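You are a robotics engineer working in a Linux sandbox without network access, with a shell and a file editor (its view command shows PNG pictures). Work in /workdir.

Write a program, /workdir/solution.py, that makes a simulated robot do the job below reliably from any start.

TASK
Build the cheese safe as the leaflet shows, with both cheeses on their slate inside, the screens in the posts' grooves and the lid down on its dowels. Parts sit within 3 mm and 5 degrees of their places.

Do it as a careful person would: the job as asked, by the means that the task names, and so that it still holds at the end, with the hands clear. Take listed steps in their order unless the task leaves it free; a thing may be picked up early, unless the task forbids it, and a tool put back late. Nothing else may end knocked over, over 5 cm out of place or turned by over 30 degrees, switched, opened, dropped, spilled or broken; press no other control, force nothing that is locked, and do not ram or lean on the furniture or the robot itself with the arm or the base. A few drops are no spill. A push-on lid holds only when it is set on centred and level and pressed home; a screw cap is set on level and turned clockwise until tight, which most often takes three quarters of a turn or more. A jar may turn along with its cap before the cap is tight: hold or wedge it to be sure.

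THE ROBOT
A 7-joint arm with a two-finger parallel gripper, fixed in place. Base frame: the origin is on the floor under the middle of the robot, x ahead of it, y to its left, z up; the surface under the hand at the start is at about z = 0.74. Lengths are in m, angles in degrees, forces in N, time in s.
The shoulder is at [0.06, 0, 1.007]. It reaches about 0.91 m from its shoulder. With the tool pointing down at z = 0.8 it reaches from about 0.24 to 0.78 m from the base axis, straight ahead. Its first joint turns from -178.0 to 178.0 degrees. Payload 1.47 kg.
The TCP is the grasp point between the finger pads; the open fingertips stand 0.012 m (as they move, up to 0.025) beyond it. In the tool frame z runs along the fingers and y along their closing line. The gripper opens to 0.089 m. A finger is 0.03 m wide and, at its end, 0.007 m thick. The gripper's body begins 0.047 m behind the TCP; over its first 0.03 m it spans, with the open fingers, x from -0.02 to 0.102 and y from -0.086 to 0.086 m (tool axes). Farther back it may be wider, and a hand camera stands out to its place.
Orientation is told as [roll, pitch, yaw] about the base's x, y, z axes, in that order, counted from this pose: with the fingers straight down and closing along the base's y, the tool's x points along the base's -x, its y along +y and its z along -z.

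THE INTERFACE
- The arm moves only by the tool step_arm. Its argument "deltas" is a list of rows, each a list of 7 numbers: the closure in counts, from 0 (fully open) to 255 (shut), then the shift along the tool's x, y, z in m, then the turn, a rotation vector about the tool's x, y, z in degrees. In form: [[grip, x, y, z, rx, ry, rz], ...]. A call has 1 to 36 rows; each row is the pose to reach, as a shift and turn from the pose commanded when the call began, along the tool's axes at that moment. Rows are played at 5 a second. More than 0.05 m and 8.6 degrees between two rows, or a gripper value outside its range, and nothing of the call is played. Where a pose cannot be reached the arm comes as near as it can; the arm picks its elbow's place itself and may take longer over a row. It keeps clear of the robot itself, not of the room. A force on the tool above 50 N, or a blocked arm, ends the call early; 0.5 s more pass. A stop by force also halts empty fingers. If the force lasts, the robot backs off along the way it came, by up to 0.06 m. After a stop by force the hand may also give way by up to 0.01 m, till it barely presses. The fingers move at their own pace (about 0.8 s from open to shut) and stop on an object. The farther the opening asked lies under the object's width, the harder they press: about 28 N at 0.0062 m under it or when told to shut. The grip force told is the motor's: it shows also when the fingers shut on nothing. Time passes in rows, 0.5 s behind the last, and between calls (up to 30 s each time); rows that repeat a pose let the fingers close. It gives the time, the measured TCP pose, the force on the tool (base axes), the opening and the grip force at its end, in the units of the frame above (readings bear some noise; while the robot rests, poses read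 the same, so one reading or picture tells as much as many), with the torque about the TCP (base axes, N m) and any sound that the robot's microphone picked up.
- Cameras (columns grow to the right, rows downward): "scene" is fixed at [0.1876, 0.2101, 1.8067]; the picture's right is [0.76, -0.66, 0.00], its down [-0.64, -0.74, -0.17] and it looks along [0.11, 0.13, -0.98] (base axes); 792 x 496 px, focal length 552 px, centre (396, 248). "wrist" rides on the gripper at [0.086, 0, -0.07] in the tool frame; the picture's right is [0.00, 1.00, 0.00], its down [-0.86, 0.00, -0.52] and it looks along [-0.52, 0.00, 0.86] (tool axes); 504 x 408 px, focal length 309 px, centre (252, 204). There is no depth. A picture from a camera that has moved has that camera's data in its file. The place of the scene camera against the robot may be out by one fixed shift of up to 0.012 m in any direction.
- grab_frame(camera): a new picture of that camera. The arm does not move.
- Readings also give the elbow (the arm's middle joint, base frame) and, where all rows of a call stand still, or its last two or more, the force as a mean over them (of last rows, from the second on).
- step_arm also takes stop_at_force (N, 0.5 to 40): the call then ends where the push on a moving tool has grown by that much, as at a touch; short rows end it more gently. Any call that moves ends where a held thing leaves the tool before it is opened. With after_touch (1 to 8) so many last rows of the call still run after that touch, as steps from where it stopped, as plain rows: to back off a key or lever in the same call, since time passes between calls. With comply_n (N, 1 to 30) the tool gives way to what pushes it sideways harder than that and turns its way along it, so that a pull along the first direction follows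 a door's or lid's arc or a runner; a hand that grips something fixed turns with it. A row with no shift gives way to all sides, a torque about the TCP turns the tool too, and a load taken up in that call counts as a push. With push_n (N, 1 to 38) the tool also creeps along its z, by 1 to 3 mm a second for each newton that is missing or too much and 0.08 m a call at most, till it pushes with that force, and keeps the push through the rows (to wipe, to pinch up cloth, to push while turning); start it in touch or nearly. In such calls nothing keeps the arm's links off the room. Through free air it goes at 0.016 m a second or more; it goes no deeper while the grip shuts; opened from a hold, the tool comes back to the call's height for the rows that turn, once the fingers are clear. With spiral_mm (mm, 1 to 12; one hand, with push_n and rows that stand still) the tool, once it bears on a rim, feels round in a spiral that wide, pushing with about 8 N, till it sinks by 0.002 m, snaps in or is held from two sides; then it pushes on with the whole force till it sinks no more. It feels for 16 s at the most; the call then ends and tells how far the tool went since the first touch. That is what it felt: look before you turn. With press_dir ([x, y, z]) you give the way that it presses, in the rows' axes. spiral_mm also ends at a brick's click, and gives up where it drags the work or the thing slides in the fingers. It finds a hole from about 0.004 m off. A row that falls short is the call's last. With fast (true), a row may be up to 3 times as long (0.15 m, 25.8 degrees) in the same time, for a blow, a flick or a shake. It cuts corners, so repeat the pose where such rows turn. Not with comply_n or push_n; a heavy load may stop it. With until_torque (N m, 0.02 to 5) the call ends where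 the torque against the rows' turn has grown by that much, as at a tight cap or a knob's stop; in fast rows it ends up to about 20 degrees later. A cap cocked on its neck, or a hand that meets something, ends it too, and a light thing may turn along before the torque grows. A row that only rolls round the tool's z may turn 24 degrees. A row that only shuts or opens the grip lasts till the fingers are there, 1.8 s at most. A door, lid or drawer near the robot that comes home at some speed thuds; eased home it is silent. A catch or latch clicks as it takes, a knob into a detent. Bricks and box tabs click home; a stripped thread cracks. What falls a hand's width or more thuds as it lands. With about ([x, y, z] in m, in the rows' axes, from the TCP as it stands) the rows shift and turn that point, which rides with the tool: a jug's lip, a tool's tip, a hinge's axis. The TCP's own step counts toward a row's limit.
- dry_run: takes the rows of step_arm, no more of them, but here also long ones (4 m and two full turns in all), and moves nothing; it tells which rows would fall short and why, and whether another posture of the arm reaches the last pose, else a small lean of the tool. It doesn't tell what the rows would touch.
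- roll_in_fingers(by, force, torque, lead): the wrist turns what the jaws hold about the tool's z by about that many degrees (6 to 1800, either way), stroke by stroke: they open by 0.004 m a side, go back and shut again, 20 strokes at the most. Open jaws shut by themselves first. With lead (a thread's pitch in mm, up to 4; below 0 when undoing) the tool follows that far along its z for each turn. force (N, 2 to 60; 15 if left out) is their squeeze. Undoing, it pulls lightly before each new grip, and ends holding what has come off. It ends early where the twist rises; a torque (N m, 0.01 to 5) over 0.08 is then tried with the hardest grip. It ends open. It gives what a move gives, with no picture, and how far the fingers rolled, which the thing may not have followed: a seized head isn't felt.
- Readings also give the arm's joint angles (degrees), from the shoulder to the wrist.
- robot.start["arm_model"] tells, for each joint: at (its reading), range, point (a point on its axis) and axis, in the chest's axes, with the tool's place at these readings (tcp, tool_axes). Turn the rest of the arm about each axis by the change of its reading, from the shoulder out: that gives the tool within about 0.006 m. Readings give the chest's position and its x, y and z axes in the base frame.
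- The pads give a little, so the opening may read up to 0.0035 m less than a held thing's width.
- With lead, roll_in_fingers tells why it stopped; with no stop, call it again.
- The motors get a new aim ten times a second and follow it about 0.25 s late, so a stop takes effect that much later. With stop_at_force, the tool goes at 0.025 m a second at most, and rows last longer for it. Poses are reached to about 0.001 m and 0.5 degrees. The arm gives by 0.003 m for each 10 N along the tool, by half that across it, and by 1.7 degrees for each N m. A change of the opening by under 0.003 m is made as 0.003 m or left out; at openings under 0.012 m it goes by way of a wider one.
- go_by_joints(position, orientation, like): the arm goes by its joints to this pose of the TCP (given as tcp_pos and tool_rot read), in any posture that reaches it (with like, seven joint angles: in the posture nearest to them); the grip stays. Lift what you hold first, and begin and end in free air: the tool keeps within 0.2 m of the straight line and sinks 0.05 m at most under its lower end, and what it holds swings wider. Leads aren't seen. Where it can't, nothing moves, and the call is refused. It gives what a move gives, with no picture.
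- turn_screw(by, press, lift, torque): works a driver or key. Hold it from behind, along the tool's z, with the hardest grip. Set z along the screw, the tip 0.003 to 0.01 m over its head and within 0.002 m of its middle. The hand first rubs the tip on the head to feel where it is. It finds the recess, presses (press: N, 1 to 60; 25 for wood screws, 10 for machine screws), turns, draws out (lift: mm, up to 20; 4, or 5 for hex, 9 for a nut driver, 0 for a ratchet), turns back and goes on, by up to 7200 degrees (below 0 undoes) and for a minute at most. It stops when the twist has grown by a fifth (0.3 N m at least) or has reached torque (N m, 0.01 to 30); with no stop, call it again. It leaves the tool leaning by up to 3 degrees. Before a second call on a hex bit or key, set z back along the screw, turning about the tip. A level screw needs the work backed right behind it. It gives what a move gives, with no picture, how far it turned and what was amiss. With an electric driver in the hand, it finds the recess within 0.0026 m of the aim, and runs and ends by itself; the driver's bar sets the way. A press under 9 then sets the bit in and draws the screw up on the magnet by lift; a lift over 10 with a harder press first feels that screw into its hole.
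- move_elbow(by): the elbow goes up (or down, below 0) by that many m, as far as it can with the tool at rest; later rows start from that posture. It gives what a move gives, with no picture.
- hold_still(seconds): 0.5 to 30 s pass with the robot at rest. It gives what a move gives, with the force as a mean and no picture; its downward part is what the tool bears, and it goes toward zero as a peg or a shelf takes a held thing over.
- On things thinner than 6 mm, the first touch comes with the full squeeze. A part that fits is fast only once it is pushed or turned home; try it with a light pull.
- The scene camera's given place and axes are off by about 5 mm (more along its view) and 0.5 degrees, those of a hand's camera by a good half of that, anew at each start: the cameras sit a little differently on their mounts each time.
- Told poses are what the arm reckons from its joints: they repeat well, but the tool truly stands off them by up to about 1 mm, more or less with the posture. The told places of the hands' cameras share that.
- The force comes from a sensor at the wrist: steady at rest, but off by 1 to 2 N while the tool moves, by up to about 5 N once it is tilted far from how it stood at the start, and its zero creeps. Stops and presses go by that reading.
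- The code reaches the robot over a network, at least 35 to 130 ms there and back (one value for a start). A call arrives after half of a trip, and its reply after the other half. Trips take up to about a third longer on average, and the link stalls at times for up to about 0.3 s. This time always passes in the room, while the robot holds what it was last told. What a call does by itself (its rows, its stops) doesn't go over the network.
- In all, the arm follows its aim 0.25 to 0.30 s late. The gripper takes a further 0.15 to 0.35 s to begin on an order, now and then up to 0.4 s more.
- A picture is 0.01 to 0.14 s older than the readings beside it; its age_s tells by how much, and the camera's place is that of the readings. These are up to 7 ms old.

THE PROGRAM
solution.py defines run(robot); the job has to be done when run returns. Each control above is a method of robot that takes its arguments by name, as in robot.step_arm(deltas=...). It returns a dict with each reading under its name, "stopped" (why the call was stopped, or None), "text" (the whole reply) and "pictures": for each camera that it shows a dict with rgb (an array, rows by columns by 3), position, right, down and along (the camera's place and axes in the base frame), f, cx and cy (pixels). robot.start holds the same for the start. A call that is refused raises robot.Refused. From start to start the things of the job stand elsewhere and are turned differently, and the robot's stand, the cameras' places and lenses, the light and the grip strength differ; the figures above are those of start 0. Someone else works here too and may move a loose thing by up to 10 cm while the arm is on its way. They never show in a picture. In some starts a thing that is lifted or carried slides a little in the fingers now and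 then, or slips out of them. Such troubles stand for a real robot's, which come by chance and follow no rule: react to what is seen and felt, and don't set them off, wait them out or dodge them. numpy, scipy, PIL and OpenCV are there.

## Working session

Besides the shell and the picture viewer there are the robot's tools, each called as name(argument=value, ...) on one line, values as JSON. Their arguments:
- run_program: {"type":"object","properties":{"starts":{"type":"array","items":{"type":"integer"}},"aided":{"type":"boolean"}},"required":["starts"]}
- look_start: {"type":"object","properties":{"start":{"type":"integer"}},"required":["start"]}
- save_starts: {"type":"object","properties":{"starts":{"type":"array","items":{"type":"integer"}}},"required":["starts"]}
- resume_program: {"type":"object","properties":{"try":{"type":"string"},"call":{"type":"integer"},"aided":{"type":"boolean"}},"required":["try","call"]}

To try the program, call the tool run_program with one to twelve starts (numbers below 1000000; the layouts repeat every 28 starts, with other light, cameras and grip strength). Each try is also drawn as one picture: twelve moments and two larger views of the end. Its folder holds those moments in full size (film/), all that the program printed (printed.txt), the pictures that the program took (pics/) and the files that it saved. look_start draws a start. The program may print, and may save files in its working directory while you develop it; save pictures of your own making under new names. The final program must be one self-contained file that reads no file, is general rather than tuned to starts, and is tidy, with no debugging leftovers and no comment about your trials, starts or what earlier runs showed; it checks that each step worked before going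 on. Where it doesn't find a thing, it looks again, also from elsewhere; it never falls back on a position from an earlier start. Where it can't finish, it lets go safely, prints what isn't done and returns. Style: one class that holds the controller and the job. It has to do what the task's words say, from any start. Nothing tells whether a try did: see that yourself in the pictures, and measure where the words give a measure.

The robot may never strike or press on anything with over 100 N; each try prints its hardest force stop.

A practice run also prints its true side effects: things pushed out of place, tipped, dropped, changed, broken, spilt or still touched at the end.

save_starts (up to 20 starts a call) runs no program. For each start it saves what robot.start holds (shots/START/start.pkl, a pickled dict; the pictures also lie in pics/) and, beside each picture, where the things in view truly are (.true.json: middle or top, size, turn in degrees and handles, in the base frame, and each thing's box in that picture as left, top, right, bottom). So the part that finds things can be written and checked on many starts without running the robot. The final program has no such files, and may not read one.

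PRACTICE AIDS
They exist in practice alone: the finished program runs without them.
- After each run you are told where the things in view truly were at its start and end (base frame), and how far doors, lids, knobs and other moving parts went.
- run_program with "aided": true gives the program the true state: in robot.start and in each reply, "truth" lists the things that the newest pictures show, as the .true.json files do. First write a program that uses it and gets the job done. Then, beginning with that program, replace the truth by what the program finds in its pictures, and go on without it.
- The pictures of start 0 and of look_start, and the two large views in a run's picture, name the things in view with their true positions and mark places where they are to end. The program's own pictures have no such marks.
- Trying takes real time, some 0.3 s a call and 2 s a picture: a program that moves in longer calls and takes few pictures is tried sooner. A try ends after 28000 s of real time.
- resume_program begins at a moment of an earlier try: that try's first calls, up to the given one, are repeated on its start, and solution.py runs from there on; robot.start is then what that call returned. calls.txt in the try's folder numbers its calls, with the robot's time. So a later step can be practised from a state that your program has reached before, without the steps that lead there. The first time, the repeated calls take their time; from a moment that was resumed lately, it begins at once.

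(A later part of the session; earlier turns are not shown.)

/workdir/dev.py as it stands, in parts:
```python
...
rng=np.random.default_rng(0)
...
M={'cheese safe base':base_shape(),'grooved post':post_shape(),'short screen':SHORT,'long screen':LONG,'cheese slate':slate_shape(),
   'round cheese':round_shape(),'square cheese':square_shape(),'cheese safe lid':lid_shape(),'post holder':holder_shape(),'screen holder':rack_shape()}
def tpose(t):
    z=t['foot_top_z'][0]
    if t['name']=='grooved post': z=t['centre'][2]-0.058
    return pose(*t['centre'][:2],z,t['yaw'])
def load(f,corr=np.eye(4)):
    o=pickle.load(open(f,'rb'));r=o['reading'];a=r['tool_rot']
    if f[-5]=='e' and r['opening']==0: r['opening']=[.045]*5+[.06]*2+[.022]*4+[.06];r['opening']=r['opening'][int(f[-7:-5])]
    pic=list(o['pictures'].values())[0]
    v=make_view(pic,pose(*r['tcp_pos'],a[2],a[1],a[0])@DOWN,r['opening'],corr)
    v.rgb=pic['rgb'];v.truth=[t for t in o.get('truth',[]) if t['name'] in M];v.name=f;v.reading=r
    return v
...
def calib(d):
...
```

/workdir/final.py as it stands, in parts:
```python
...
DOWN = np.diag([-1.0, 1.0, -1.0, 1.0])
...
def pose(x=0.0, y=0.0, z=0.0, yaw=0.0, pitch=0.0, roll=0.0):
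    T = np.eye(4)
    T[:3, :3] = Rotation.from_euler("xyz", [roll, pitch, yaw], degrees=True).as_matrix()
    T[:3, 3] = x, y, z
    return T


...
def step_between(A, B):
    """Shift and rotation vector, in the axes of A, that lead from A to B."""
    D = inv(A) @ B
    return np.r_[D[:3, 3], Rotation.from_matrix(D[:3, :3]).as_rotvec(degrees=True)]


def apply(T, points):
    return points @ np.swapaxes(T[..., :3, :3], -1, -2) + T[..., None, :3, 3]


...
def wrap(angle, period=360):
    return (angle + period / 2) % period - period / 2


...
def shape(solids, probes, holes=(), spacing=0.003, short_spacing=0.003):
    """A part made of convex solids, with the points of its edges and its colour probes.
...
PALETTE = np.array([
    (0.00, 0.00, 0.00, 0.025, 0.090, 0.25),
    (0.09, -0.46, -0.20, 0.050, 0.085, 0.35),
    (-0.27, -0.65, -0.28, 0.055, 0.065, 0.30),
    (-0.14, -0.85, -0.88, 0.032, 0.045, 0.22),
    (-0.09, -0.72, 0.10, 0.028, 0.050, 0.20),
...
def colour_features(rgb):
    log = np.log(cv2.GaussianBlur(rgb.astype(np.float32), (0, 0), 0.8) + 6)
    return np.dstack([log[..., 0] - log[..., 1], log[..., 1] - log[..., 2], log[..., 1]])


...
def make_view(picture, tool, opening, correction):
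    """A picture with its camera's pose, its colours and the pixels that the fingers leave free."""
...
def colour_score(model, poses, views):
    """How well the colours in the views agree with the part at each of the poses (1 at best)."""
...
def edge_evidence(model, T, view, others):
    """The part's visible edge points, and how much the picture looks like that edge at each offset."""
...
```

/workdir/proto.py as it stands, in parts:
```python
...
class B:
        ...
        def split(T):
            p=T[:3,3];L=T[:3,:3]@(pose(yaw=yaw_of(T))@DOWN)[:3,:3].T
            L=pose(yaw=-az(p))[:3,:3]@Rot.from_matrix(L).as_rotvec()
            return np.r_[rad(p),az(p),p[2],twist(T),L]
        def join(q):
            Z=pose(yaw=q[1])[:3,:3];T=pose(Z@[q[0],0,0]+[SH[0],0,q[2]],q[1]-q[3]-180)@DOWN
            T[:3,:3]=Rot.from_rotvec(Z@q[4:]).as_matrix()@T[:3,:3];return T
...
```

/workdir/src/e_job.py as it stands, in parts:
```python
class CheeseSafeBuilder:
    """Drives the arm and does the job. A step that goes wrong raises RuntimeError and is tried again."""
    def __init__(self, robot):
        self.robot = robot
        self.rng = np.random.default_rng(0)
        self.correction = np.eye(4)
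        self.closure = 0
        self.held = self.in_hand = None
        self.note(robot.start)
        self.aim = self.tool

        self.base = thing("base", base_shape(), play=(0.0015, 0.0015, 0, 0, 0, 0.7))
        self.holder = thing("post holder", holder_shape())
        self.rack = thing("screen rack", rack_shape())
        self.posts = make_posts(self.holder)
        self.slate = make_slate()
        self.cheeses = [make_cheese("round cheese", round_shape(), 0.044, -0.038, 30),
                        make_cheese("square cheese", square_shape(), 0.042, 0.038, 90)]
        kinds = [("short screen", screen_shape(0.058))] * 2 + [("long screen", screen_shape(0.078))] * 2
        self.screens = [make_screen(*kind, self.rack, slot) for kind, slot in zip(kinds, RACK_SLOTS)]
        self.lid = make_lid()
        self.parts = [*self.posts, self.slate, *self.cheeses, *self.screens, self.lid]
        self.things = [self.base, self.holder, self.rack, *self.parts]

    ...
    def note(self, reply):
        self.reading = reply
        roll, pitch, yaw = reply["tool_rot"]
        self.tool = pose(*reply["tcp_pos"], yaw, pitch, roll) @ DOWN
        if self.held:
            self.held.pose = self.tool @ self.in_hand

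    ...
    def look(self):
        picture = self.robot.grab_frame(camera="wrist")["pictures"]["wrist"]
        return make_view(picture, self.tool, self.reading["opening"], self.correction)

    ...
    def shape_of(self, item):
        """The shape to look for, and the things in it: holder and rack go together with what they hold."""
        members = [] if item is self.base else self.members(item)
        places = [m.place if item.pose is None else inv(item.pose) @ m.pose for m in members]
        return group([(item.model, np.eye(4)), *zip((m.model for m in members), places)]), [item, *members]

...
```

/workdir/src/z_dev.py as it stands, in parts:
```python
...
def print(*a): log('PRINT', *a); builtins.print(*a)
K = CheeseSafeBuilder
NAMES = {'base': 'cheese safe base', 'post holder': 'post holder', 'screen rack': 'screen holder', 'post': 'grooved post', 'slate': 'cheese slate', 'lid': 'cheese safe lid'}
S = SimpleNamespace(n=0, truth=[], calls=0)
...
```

View /workdir/v/m.png

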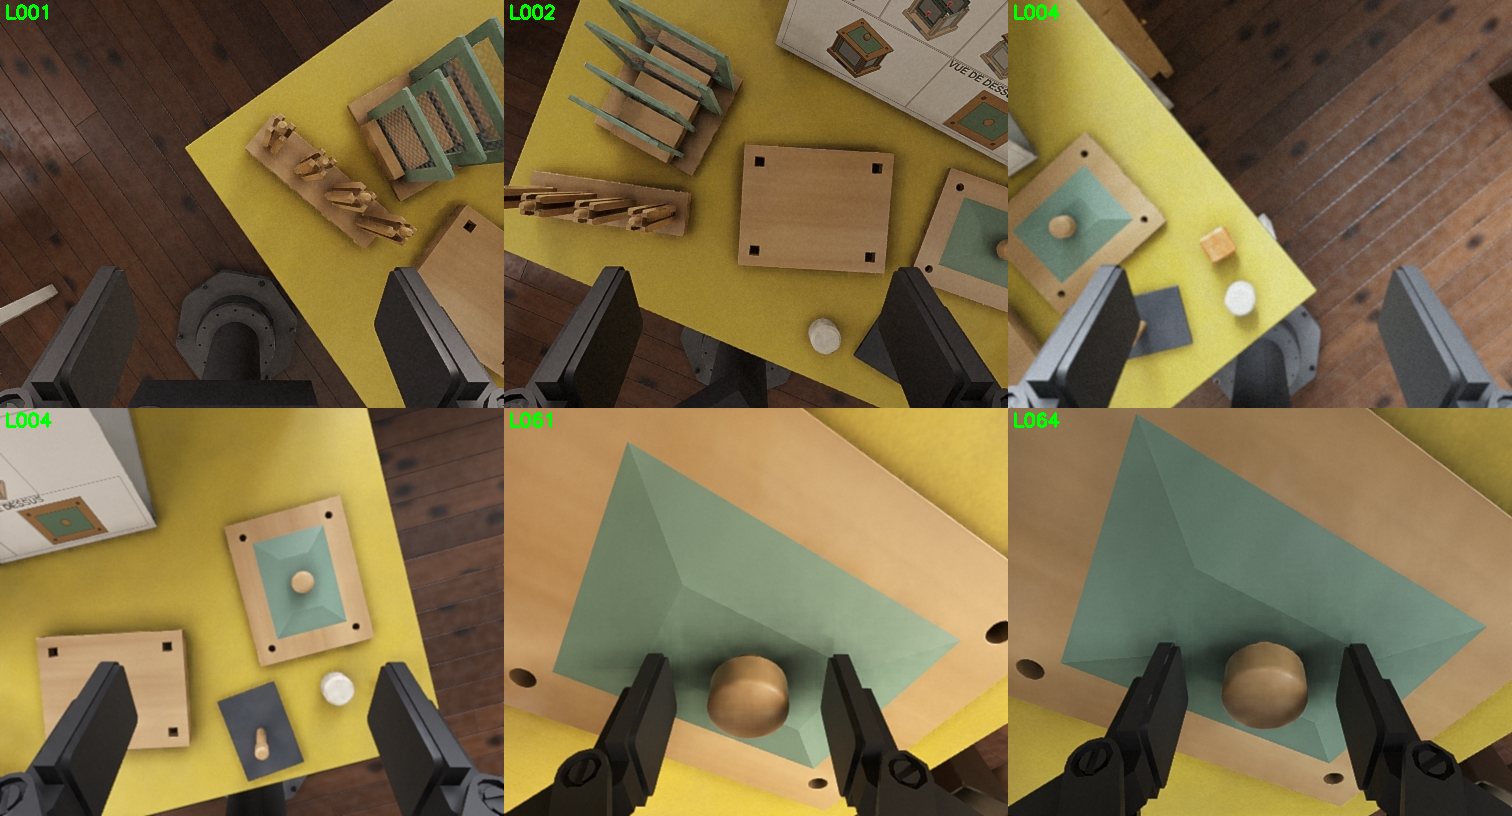

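```bash
cd /workdir && cat > rp.py <<'EOF'
"""offline replay helpers"""
import pickle,glob,time,sys,os
exec(''.join(open(f).read() for f in sorted(glob.glob('/workdir/src/[a-e]_*.py'))))
np.set_printoptions(precision=2,suppress=True,linewidth=190)
NAMES = {'base': 'cheese safe base', 'post holder': 'post holder', 'screen rack': 'screen holder', 'post': 'grooved post', 'slate': 'cheese slate', 'lid': 'cheese safe lid'}
def builder():
    return CheeseSafeBuilder(SimpleNamespace(start=dict(tool_rot=[0,0,0],tcp_pos=[.3,.3,1],opening=.08)))
def rec(d,n): return pickle.load(open(f'{d}/L{n:03d}.pkl','rb'))
def count(d): return len(glob.glob(d+'/L*.pkl'))
def L(d,n,corr=None):
    o=rec(d,n);r=o['reading'];a=r['tool_rot']
    pic=dict(o['pictures']['wrist'],rgb=cv2.imread(f'{d}/L{n:03d}.png')[...,::-1].copy())
    v=make_view(pic,pose(*r['tcp_pos'],a[2],a[1],a[0])@DOWN,r['opening'],rec(d,count(d))['corr'] if corr is None else corr)
    v.rgb,v.o,v.truth,v.reading=pic['rgb'],o,o['truth'],r
    return v
def restore(b,v):
    left=list(b.things)
    for name,T in v.o['things']:
        t=next(t for t in left if t.name==name);left=[u for u in left if u is not t];t.pose=T
    b.tool=b.aim=v.tool;b.reading=v.reading
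def tpose(t):
    z=t['centre'][2]-0.058 if t['name']=='grooved post' else t['foot_top_z'][0]
    return pose(*t['centre'][:2],z,t['yaw'])
def truths(vs,name):
    out=[]
    for v in vs:
        for t in v.truth:
            if t['name']==NAMES.get(name,name) and not any(norm(np.subtract(t['centre'],u['centre']))<.003 for u in out): out.append(t)
    return out
def mm(A,B,sym=180):
    d=step_between(A,B);return np.r_[d[:3]*1000,d[3:5],wrap(d[5],sym)].round(1)
def overlay(v,items,others=(),size=700,crop=True,pad=10):
    es=[edge_evidence(m,T,v,[o for o in list(others)+list(items) if o[1] is not T]) for m,T in items];es=[e for e in es if e]
    if not es: return v.rgb[...,::-1].copy()
    uv=np.vstack([e.pixels for e in es]);H,W=v.free.shape
    lo=np.clip(uv.min(0)-pad,0,[W-20,H-20]).astype(int) if crop else np.array([0,0]);hi=np.clip(uv.max(0)+pad,20,[W,H]).astype(int) if crop else np.array([W,H])
    s=size/(hi-lo).max()
    im=cv2.resize(v.rgb[lo[1]:hi[1],lo[0]:hi[0],::-1],None,fx=s,fy=s,interpolation=cv2.INTER_CUBIC)
    for e in es:
        for p,r in zip((e.pixels-lo+.5)*s-.5,e.rim): cv2.circle(im,(int(round(p[0])),int(round(p[1]))),1,(255,0,255) if r else (255,255,0),-1)
    return im
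def sheet(ims,name,cols=3):
    h=max(i.shape[0] for i in ims); w=max(i.shape[1] for i in ims)
    ims=[cv2.copyMakeBorder(i,0,h-i.shape[0],0,w-i.shape[1],0) for i in ims]
    while len(ims)%cols: ims.append(ims[0]*0)
    cv2.imwrite(name,np.vstack([np.hstack(ims[i:i+cols]) for i in range(0,len(ims),cols)]))
COL=np.array([(0,220,220),(90,140,200),(80,200,80),(120,100,100),(255,255,255),(0,100,255),(255,0,0),(0,0,0),(40,40,110)])
def classes(v): return np.clip(v.shares@COL+np.maximum(0,1-v.shares.sum(-1))[...,None]*np.array([255,0,255]),0,255).astype(np.uint8)
def runs(*pre): return sorted((d for p in pre for d in glob.glob(f'/workdir/runs/{p}_start*')),key=lambda d:(d.split('_')[0],int(d.split('start')[1])))
EOF
cat > u1.py <<'EOF'
from rp import *
for d in runs('014','015'):
    vs=[L(d,n) for n in (1,2,3,4)];al=vs+[L(d,n) for n in range(5,min(count(d),14))]; b=builder(); row=[]
    for it in (b.base,b.holder,b.rack,b.slate,*b.cheeses,b.lid):
        t=truths(al,it.name)
        m,_=b.shape_of(it)
        row.append(max(colour_score(m,(tpose(t[0])@pose(yaw=y))[None],vs)[0] for y in (0,180)) if t else 0)
    print(d[-12:],np.array(row))
d=runs('015')[6];v=L(d,4);w=L(runs('015')[1],1);x=L(runs('015')[1],2)
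sheet([classes(v),classes(w),classes(x)],'v/m.png')
print(v.rgb[236:256:4,200:226:5].reshape(-1,3).tolist())
EOF
python u1.py
```

```text
s/014_start0 [1.01 0.9  0.95 1.   1.   0.98 1.  ]
s/014_start1 [1.01 0.87 0.9  1.01 1.01 0.98 1.02]
s/014_start2 [1.01 0.88 1.   1.01 1.01 0.99 0.86]
s/015_start3 [0.99 0.89 0.97 0.98 1.01 0.96 0.96]
s/015_start4 [1.01 0.78 0.95 0.98 1.01 0.98 1.  ]
s/015_start5 [1.01 0.89 0.95 0.97 1.01 1.   1.01]
s/015_start6 [1.01 0.88 0.99 0.96 1.   0.78 0.93]
s/015_start7 [1.01 0.87 0.86 0.99 0.97 0.99 1.02]
s/015_start8 [1.   0.91 0.98 0.98 0.99 0.47 0.98]
s/015_start9 [1.01 0.89 0.94 0.73 0.97 0.35 0.93]
/015_start10 [1.   0.84 0.99 0.99 0.97 0.92 0.99]
[[233, 211, 162], [213, 167, 106], [219, 178, 119], [220, 181, 116], [210, 164, 96], [197, 183, 89], [217, 179, 121], [215, 167, 98], [216, 169, 98], [212, 168, 105], [219, 176, 109], [204, 174, 96], [217, 181, 119], [215, 170, 104], [219, 175, 108], [220, 183, 118], [215, 172, 103], [215, 173, 105], [216, 178, 116], [211, 172, 109], [218, 180, 116], [222, 183, 120], [216, 168, 101], [226, 180, 112], [217, 174, 109], [217, 186, 131], [217, 177, 116], [211, 168, 99], [222, 173, 108], [162, 113, 48]]
```

View /workdir/v/m.png

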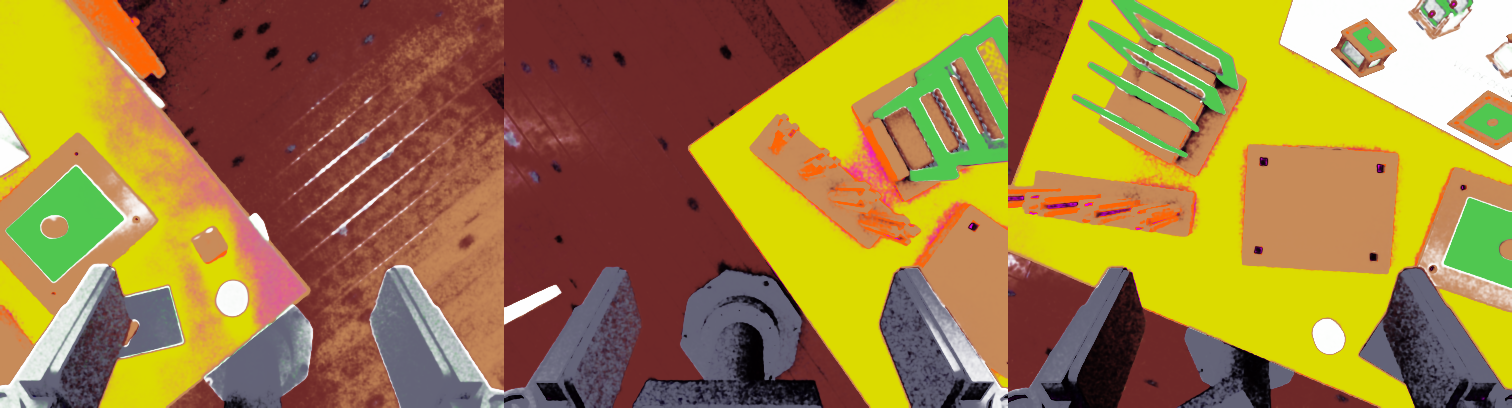

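```bash
cd /workdir && grep -l solid_colours t*.py; cat $(grep -l solid_colours t*.py | head -1); python -c "import sklearn" ; ls shots/0 shots/0/pics
```

```text
t2.py
from dev import *
data=[]
def label(v,st=3):
    H,W=v.free.shape;yy,xx=np.mgrid[0:H:st,0:W:st];d=np.c_[(np.c_[xx.ravel(),yy.ravel()]-v.centre)/v.focal,np.ones(xx.size)]@v.camera[:3,:3].T
    eye=v.camera[:3,3];depth=np.full(len(d),9.);lab=np.full(len(d),-2)
    for t in v.truth:
        if t['tilt']: continue
        m=M[t['name']];B=inv(tpose(t));a=apply(B,eye[None])@m.planes[:,:3].T+m.planes[:,3];b=(d@B[:3,:3].T)@m.planes[:,:3].T
        c=-a/(b+1e-12);en=np.maximum.reduceat(np.where(b<0,c,0),m.first_planes,1);le=np.minimum.reduceat(np.where(b<0,9,c),m.first_planes,1)
        z=np.where(le>en,en,9);k=z.argmin(1);z=z.min(1);up=z<depth;depth[up]=z[up];lab[up]=np.array(m.solid_colours)[k[up]]
    lab=lab.reshape(xx.shape);lab[v.free[::st,::st]==0]=-1
    L=lab.astype(np.float32);k=np.ones((3,3),np.uint8);lab[cv2.erode(L,k)!=cv2.dilate(L,k)]=-1
    return lab
for d in sorted(glob.glob('runs/013*'))+[f'runs/011_start{k}' for k in (1,2,3,4,8,10,11,12,13)]:
    C=calib(d)
    for n in ('S0','S1','S2','C0','C2','00a','02a','03e','04a','04e','05a','06a','06e','07a','09a','10e','11a','S45'):
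        f=f'{d}/{n}.pkl'
        if not os.path.exists(f): continue
        v=load(f,C);F=colour_features(v.rgb);tb=(F[...,1]>0.62)&(F[...,0]<0.2)&(F[...,2]>4)
        ref=np.median(F[tb],0);lab=label(v);F=F[::3,::3]
        hull=np.zeros(tb.shape,np.uint8);tbo=cv2.morphologyEx(tb.astype(np.uint8),cv2.MORPH_OPEN,np.ones((5,5)));
        if not tbo.any(): continue
        cv2.fillConvexPoly(hull,cv2.convexHull(cv2.findNonZero(tbo)),1);hull=cv2.dilate(hull,np.ones((15,15)))
        lab[(lab==-2)&(hull[::3,::3]==0)&(F[...,0]>0.12)&(F[...,2]-ref[2]<-0.3)]=8
        lab[(lab==-2)&(cv2.erode(tbo,np.ones((5,5)))[::3,::3]>0)]=0
        data.append((f,ref,tb.mean(),{k:F[lab==k][rng.permutation((lab==k).sum())[:150]] for k in range(9)}))
pickle.dump(data,open('coldata.pkl','wb'))
refs=np.array([d[1] for d in data]);print(len(data),refs.mean(0),refs.std(0),refs.min(0),refs.max(0),np.percentile([d[2] for d in data],[0,2,10]))
for k in range(9):
    X=np.vstack([d[3][k] for d in data]);Rf=np.vstack([np.tile(d[1],(len(d[3][k]),1)) for d in data])
    if len(X)==0: continue
    for nm,Y in (('abs',X),('rel',X-Rf)):
        p=np.percentile(Y,[2.5,50,97.5],axis=0);print(k,nm,len(X),p[1].round(3),((p[2]-p[0])/4).round(3),'lo',p[0].round(2),'hi',p[2].round(2))
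shots/0:
pics
start.pkl

shots/0/pics:
000_scene.json
000_scene.png
000_scene.true.json
000_wrist.json
000_wrist.png
000_wrist.true.jsonTraceback (most recent call last):
  File "<string>", line 1, in <module>
    import sklearn
ModuleNotFoundError: No module named 'sklearn'
```

```bash
cd /workdir && python - <<'EOF'
import pickle
o=pickle.load(open('runs/015_start9/L002.pkl','rb'))
print([ (t['name'],{k:v for k,v in t.items() if k in('box','tilt')}) for t in o['truth']][-3:]); print(o['truth'][0])
EOF
cat > u2.py <<'EOF'
import dev
from dev import *
import rp
data=[]
def label(v,st=3):
    H,W=v.free.shape;yy,xx=np.mgrid[0:H:st,0:W:st];d=np.c_[(np.c_[xx.ravel(),yy.ravel()]-v.centre)/v.focal,np.ones(xx.size)]@v.camera[:3,:3].T
    eye=v.camera[:3,3];depth=np.full(len(d),9.);lab=np.full(len(d),-2)
    for t in v.truth:
        if t['name'] not in M: continue
        if t['tilt']>1: return None
        m=M[t['name']];B=inv(tpose(t));a=apply(B,eye[None])@m.planes[:,:3].T+m.planes[:,3];b=(d@B[:3,:3].T)@m.planes[:,:3].T
        c=-a/(b+1e-12);en=np.maximum.reduceat(np.where(b<0,c,0),m.first_planes,1);le=np.minimum.reduceat(np.where(b<0,9,c),m.first_planes,1)
        z=np.where(le>en,en,9);k=z.argmin(1);z=z.min(1);up=z<depth;depth[up]=z[up];lab[up]=np.array(m.solid_colours)[k[up]]
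    lab=lab.reshape(xx.shape);lab[v.free[::st,::st]==0]=-1
    L=lab.astype(np.float32);k=np.ones((3,3),np.uint8);lab[cv2.erode(L,k)!=cv2.dilate(L,k)]=-1
    return lab
def add(v,f):
    F=colour_features(v.rgb);tb=(F[...,1]>0.66)&(F[...,0]<0.25)&(F[...,2]>4.2)
    if tb.mean()<0.02: return
    ref=np.median(F[tb],0);lab=label(v);F=F[::3,::3]
    if lab is None: return
    tbo=cv2.morphologyEx((tb&(colour_features(v.rgb)[...,0]<ref[0]+.05)).astype(np.uint8),cv2.MORPH_OPEN,np.ones((7,7)))
    if not tbo.any(): return
    hull=np.zeros(tb.shape,np.uint8);cv2.fillConvexPoly(hull,cv2.convexHull(cv2.findNonZero(tbo)),1)
    inner=cv2.erode(hull,np.ones((7,7)))
    for t in v.o['truth']:
        if 'leaflet' in t['name']:
            x0,y0,x1,y1=map(int,t['box']);inner[max(y0-15,0):y1+15,max(x0-15,0):x1+15]=0
    lab[(lab==-2)&(cv2.dilate(hull,np.ones((25,25)))[::3,::3]==0)&(F[...,0]>0.12)&(F[...,2]-ref[2]<-0.3)]=8
    lab[(lab==-2)&(inner[::3,::3]>0)&(F[...,1]-ref[1]>-0.55)]=0
    data.append((f,{k:(F-ref)[lab==k][rng.permutation((lab==k).sum())[:60]] for k in range(9)}))
for d in sorted(glob.glob('runs/013*')):
    C=calib(d)
    for n in ('S0','S1','S2','C0','C2','00a','02a','04a','05a','06a','06e','07a','09a','10e','11a'):
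        f=f'{d}/{n}.pkl'
        if os.path.exists(f): v=load(f,C);v.o=pickle.load(open(f,'rb'));add(v,f)
for d in rp.runs('014','015'):
    n=rp.count(d)
    for k in list(range(1,8))+list(range(8,min(n,70),1 if n<20 else 4)): add(rp.L(d,k),f'{d}/{k}')
pickle.dump(data,open('coldata2.pkl','wb'));print(len(data),[sum(len(d[1][k]) for d in data) for k in range(9)])
EOF
python u2.py
```

```text
[('square cheese', {'tilt': 0}), ('cheese safe lid', {'tilt': 0}), ('screen holder', {'tilt': 0})]
{'name': 'cheese safe base', 'centre': [0.345, 0.394, 0.75], 'size': [0.216, 0.176, 0.02], 'yaw': -60.0, 'tilt': 0, 'foot_top_z': [0.74, 0.76]}Traceback (most recent call last):
  File "/workdir/u2.py", line 36, in <module>
    if os.path.exists(f): v=load(f,C);v.o=pickle.load(open(f,'rb'));add(v,f)
                                                                    ~~~^^^^^
  File "/workdir/u2.py", line 28, in add
    x0,y0,x1,y1=map(int,t['box']);inner[max(y0-15,0):y1+15,max(x0-15,0):x1+15]=0
                        ~^^^^^^^
KeyError: 'box'
```

```bash
cd /workdir && python - <<'EOF'
s=open('u2.py').read()
a=s.index("    for t in v.o['truth']:");b=s.index("    lab[(lab==-2)&(cv2.dilate")
s=s[:a]+s[b:]
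s=s.replace(">-0.55)]=0",">-0.5)&(F[...,0]-ref[0]<np.where(F[...,2]-ref[2]>-0.4,0.04,0.2))]=0")
open('u2.py','w').write(s)
EOF
python u2.py && cat > u3.py <<'EOF'
import pickle,numpy as np,cv2
np.set_printoptions(precision=3,suppress=True,linewidth=170)
data=pickle.load(open('coldata2.pkl','rb'))
COL=[(0,220,220),(90,140,200),(80,200,80),(120,100,100),(255,255,255),(0,100,255),(255,0,0),(0,0,0),(90,90,160)]
im=np.zeros((600,1500,3),np.uint8)
rng=np.random.default_rng(0)
P=[];
for k in range(9):
    X=np.vstack([d[1][k] for d in data])
    if len(X): P.append(np.c_[X[rng.permutation(len(X))[:6000]],np.full(min(6000,len(X)),k)])
P=np.vstack(P);P=P[rng.permutation(len(P))]
for a,b,c,k in P:
    for x,y in ((250+a*450,150-b*300),(750+a*450,100-c*220),(1330+b*280,100-c*220)):
        if 0<=x<1500 and 0<=y<600: im[int(y),int(x)]=COL[int(k)]
cv2.imwrite('v/m.png',im)
EOF
python u3.py
```

```text
251 [15060, 14880, 11705, 9644, 6056, 5592, 0, 0, 14677]
```

View /workdir/v/m.png

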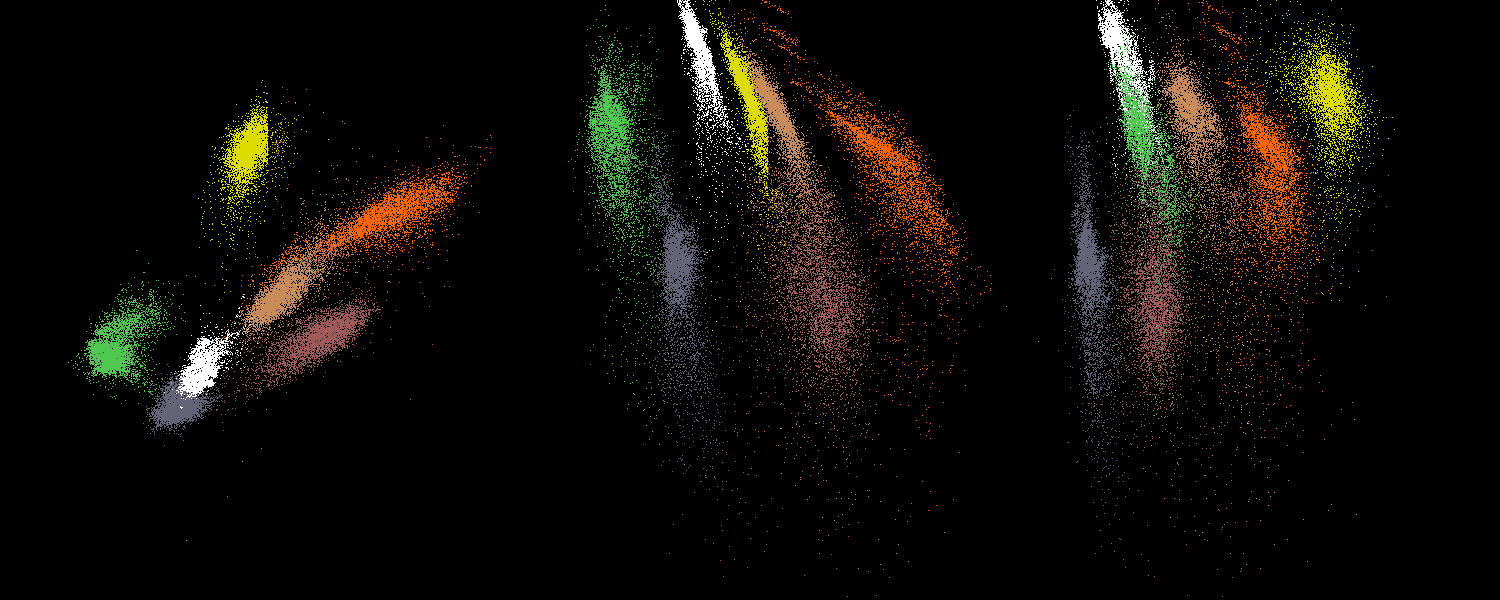

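```bash
cd /workdir && cat > u4.py <<'EOF'
import pickle,numpy as np
from rp import PALETTE
np.set_printoptions(precision=2,suppress=True,linewidth=170)
data=pickle.load(open('coldata2.pkl','rb'))
def dens(X,mu,W,nu=8): return np.abs(np.linalg.det(W))*(1+(((X-mu)@W)**2).sum(1)/nu)**(-(nu+3)/2)
def fitc(X,K,floor):
    o=np.argsort(X[:,2]);r=np.zeros((len(X),K))
    for k,p in enumerate(np.array_split(o,K)): r[p,k]=1
    u=np.ones((len(X),K))
    for _ in range(60):
        C=[]
        for k in range(K):
            w=r[:,k]*u[:,k];mu=w@X/w.sum();S=((X-mu).T*w)@(X-mu)/r[:,k].sum()*1.2+np.diag(floor)**2
            W=np.linalg.cholesky(np.linalg.inv(S));C.append((r[:,k].mean(),mu,W))
        D=np.array([p*dens(X,mu,W) for p,mu,W in C]).T;r=D/D.sum(1,keepdims=True)
        u=np.array([11/(8+(((X-mu)@W)**2).sum(1)) for p,mu,W in C]).T
    return C
def shares(X,comps):
    D=np.zeros((len(X),9))
    for k,p,mu,W in comps: D[:,k]+=p*dens(X,mu,W)
    return D/(D.sum(1,keepdims=True)+0.5)
def report(comps):
    for k in (0,1,2,3,4,5,8):
        s=np.array([shares(d[1][k],comps).mean(0) for d in data if len(d[1][k])>12])
        print(' ',k,'mean',s.mean(0),'worst',np.sort(s[:,k])[:4],'false max',np.delete(s,k,1).max())
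old=[(k,1,PALETTE[k,:3],np.diag(1/PALETTE[k,3:])) for k in range(9)]
print('old');report(old)
for Ks in ({},{0:2,1:2,5:2,2:2},):
    comps=[old[6],old[7]]
    for k in (0,1,2,3,4,5,8):
        X=np.vstack([d[1][k] for d in data]).astype(float)
        comps+=[(k,*c) for c in fitc(X,Ks.get(k,1),(0.012,0.02,0.05))]
    print(Ks);report(comps)
    for k,p,mu,W in sorted(comps,key=lambda c:c[0]): print('     ',k,round(p,2),mu,W[np.tril_indices(3)].round(1))
EOF
python u4.py
```

```text
old
  0 mean [0.98 0.01 0.   0.   0.   0.   0.   0.   0.  ] worst [0.75 0.81 0.87 0.87] false max 0.11178845014616084
  1 mean [0.   0.9  0.   0.   0.01 0.04 0.   0.02 0.02] worst [0.62 0.62 0.62 0.63] false max 0.3425918287055371
  2 mean [0.   0.   0.98 0.   0.   0.   0.   0.01 0.  ] worst [0.51 0.71 0.83 0.83] false max 0.45021781867570004
  3 mean [0.   0.   0.01 0.96 0.   0.   0.   0.02 0.  ] worst [0.63 0.67 0.74 0.76] false max 0.35547259709383927
  4 mean [0.   0.01 0.01 0.   0.97 0.   0.   0.   0.  ] worst [0.49 0.65 0.75 0.82] false max 0.4590931440267925
  5 mean [0.   0.09 0.   0.   0.   0.9  0.   0.   0.  ] worst [0.   0.01 0.01 0.12] false max 0.9809522075312852
  8 mean [0.01 0.13 0.   0.01 0.01 0.01 0.   0.03 0.79] worst [0.01 0.04 0.04 0.06] false max 0.9058621538868515
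{}
  0 mean [0.99 0.   0.   0.   0.   0.   0.   0.   0.  ] worst [0.9  0.9  0.91 0.92] false max 0.06020554558961852
  1 mean [0.   0.92 0.   0.   0.   0.01 0.   0.02 0.04] worst [0.64 0.72 0.72 0.72] false max 0.18981771311668755
  2 mean [0.   0.   0.97 0.   0.   0.   0.   0.01 0.  ] worst [0.47 0.5  0.72 0.77] false max 0.4285937829943508
  3 mean [0.   0.   0.   0.98 0.   0.   0.   0.02 0.  ] worst [0.64 0.77 0.77 0.78] false max 0.3421449639324556
  4 mean [0.   0.   0.   0.   0.98 0.   0.   0.   0.01] worst [0.72 0.77 0.79 0.83] false max 0.15442325361114767
  5 mean [0.   0.02 0.   0.   0.   0.95 0.   0.   0.01] worst [0.27 0.34 0.59 0.64] false max 0.6391530152655802
  8 mean [0.02 0.06 0.   0.   0.01 0.   0.   0.03 0.87] worst [0.06 0.13 0.2  0.2 ] false max 0.8011997523159916
      0 1.0 [-0.   -0.01  0.01] [54.5 -3.7 13.7  6.9  1.6  5.7]
      1 1.0 [ 0.07 -0.48 -0.12] [ 41.9 -10.6  16.5   4.2   3.1   3.7]
      2 1.0 [-0.3  -0.66 -0.18] [27.6 -3.3 19.2  0.9  3.5  4.1]
      3 1.0 [-0.16 -0.86 -0.78] [35.7 -1.1 26.2  1.5  1.6  4.1]
      4 1.0 [-0.11 -0.74  0.22] [48.2 -1.7 23.7  4.9  4.9  5.2]
      5 1.0 [ 0.3  -0.22 -0.3 ] [ 27.  -15.7  14.3   5.3   2.    3.8]
      6 1 [-0.25 -1.3  -1.1 ] [8.3 0.  6.7 0.  0.  2.2]
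      7 1 [ 0.  -0.7 -1.8] [6.7 0.  4.  0.  0.  3.3]
      8 1.0 [ 0.15 -0.61 -0.87] [17.8 -5.8 10.7  1.6 -0.4  3.6]
{0: 2, 1: 2, 5: 2, 2: 2}
  0 mean [0.99 0.01 0.   0.   0.   0.   0.   0.   0.  ] worst [0.92 0.92 0.92 0.93] false max 0.05728131715517112
  1 mean [0.   0.93 0.   0.   0.   0.01 0.   0.01 0.04] worst [0.71 0.72 0.72 0.73] false max 0.1963013350120183
  2 mean [0.   0.   0.98 0.   0.   0.   0.   0.01 0.  ] worst [0.51 0.79 0.8  0.84] false max 0.4239449925389696
  3 mean [0.   0.   0.   0.98 0.   0.   0.   0.02 0.  ] worst [0.64 0.77 0.77 0.78] false max 0.34201563087821835
  4 mean [0.   0.   0.   0.   0.98 0.   0.   0.   0.01] worst [0.76 0.79 0.81 0.83] false max 0.12180763976135298
  5 mean [0.   0.02 0.   0.   0.   0.97 0.   0.   0.01] worst [0.52 0.68 0.75 0.76] false max 0.4428776707853474
  8 mean [0.02 0.06 0.   0.   0.01 0.   0.   0.03 0.87] worst [0.07 0.15 0.17 0.22] false max 0.8475441258878276
      0 0.01 [ 0.07 -0.23 -0.63] [14.6  1.7  5.4  0.4  1.5  4.9]
      0 0.99 [-0.   -0.01  0.01] [55.6 -3.9 14.1  7.   2.   5.9]
      1 0.09 [ 0.15 -0.35 -0.95] [21.6 -6.1  7.1  1.2  0.6  2.3]
      1 0.91 [ 0.06 -0.49 -0.09] [ 48.2 -10.9  18.1   6.7   3.8   5.1]
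      2 0.07 [-0.24 -0.59 -0.77] [19.7 -7.3 12.6  0.4 -1.2  2.7]
      2 0.93 [-0.3  -0.67 -0.16] [29.  -2.6 21.   0.7  4.4  4.8]
      3 1.0 [-0.16 -0.86 -0.78] [35.7 -1.1 26.2  1.5  1.6  4.1]
      4 1.0 [-0.11 -0.74  0.22] [48.2 -1.7 23.7  4.9  4.9  5.2]
      5 0.04 [ 0.35 -0.26 -1.09] [18.3 -5.8 10.3  0.6  0.2  3.2]
      5 0.96 [ 0.3  -0.22 -0.29] [ 28.8 -15.6  15.1   6.4   2.6   4. ]
      6 1 [-0.25 -1.3  -1.1 ] [8.3 0.  6.7 0.  0.  2.2]
      7 1 [ 0.  -0.7 -1.8] [6.7 0.  4.  0.  0.  3.3]
      8 1.0 [ 0.15 -0.61 -0.87] [17.8 -5.8 10.7  1.6 -0.4  3.6]
```

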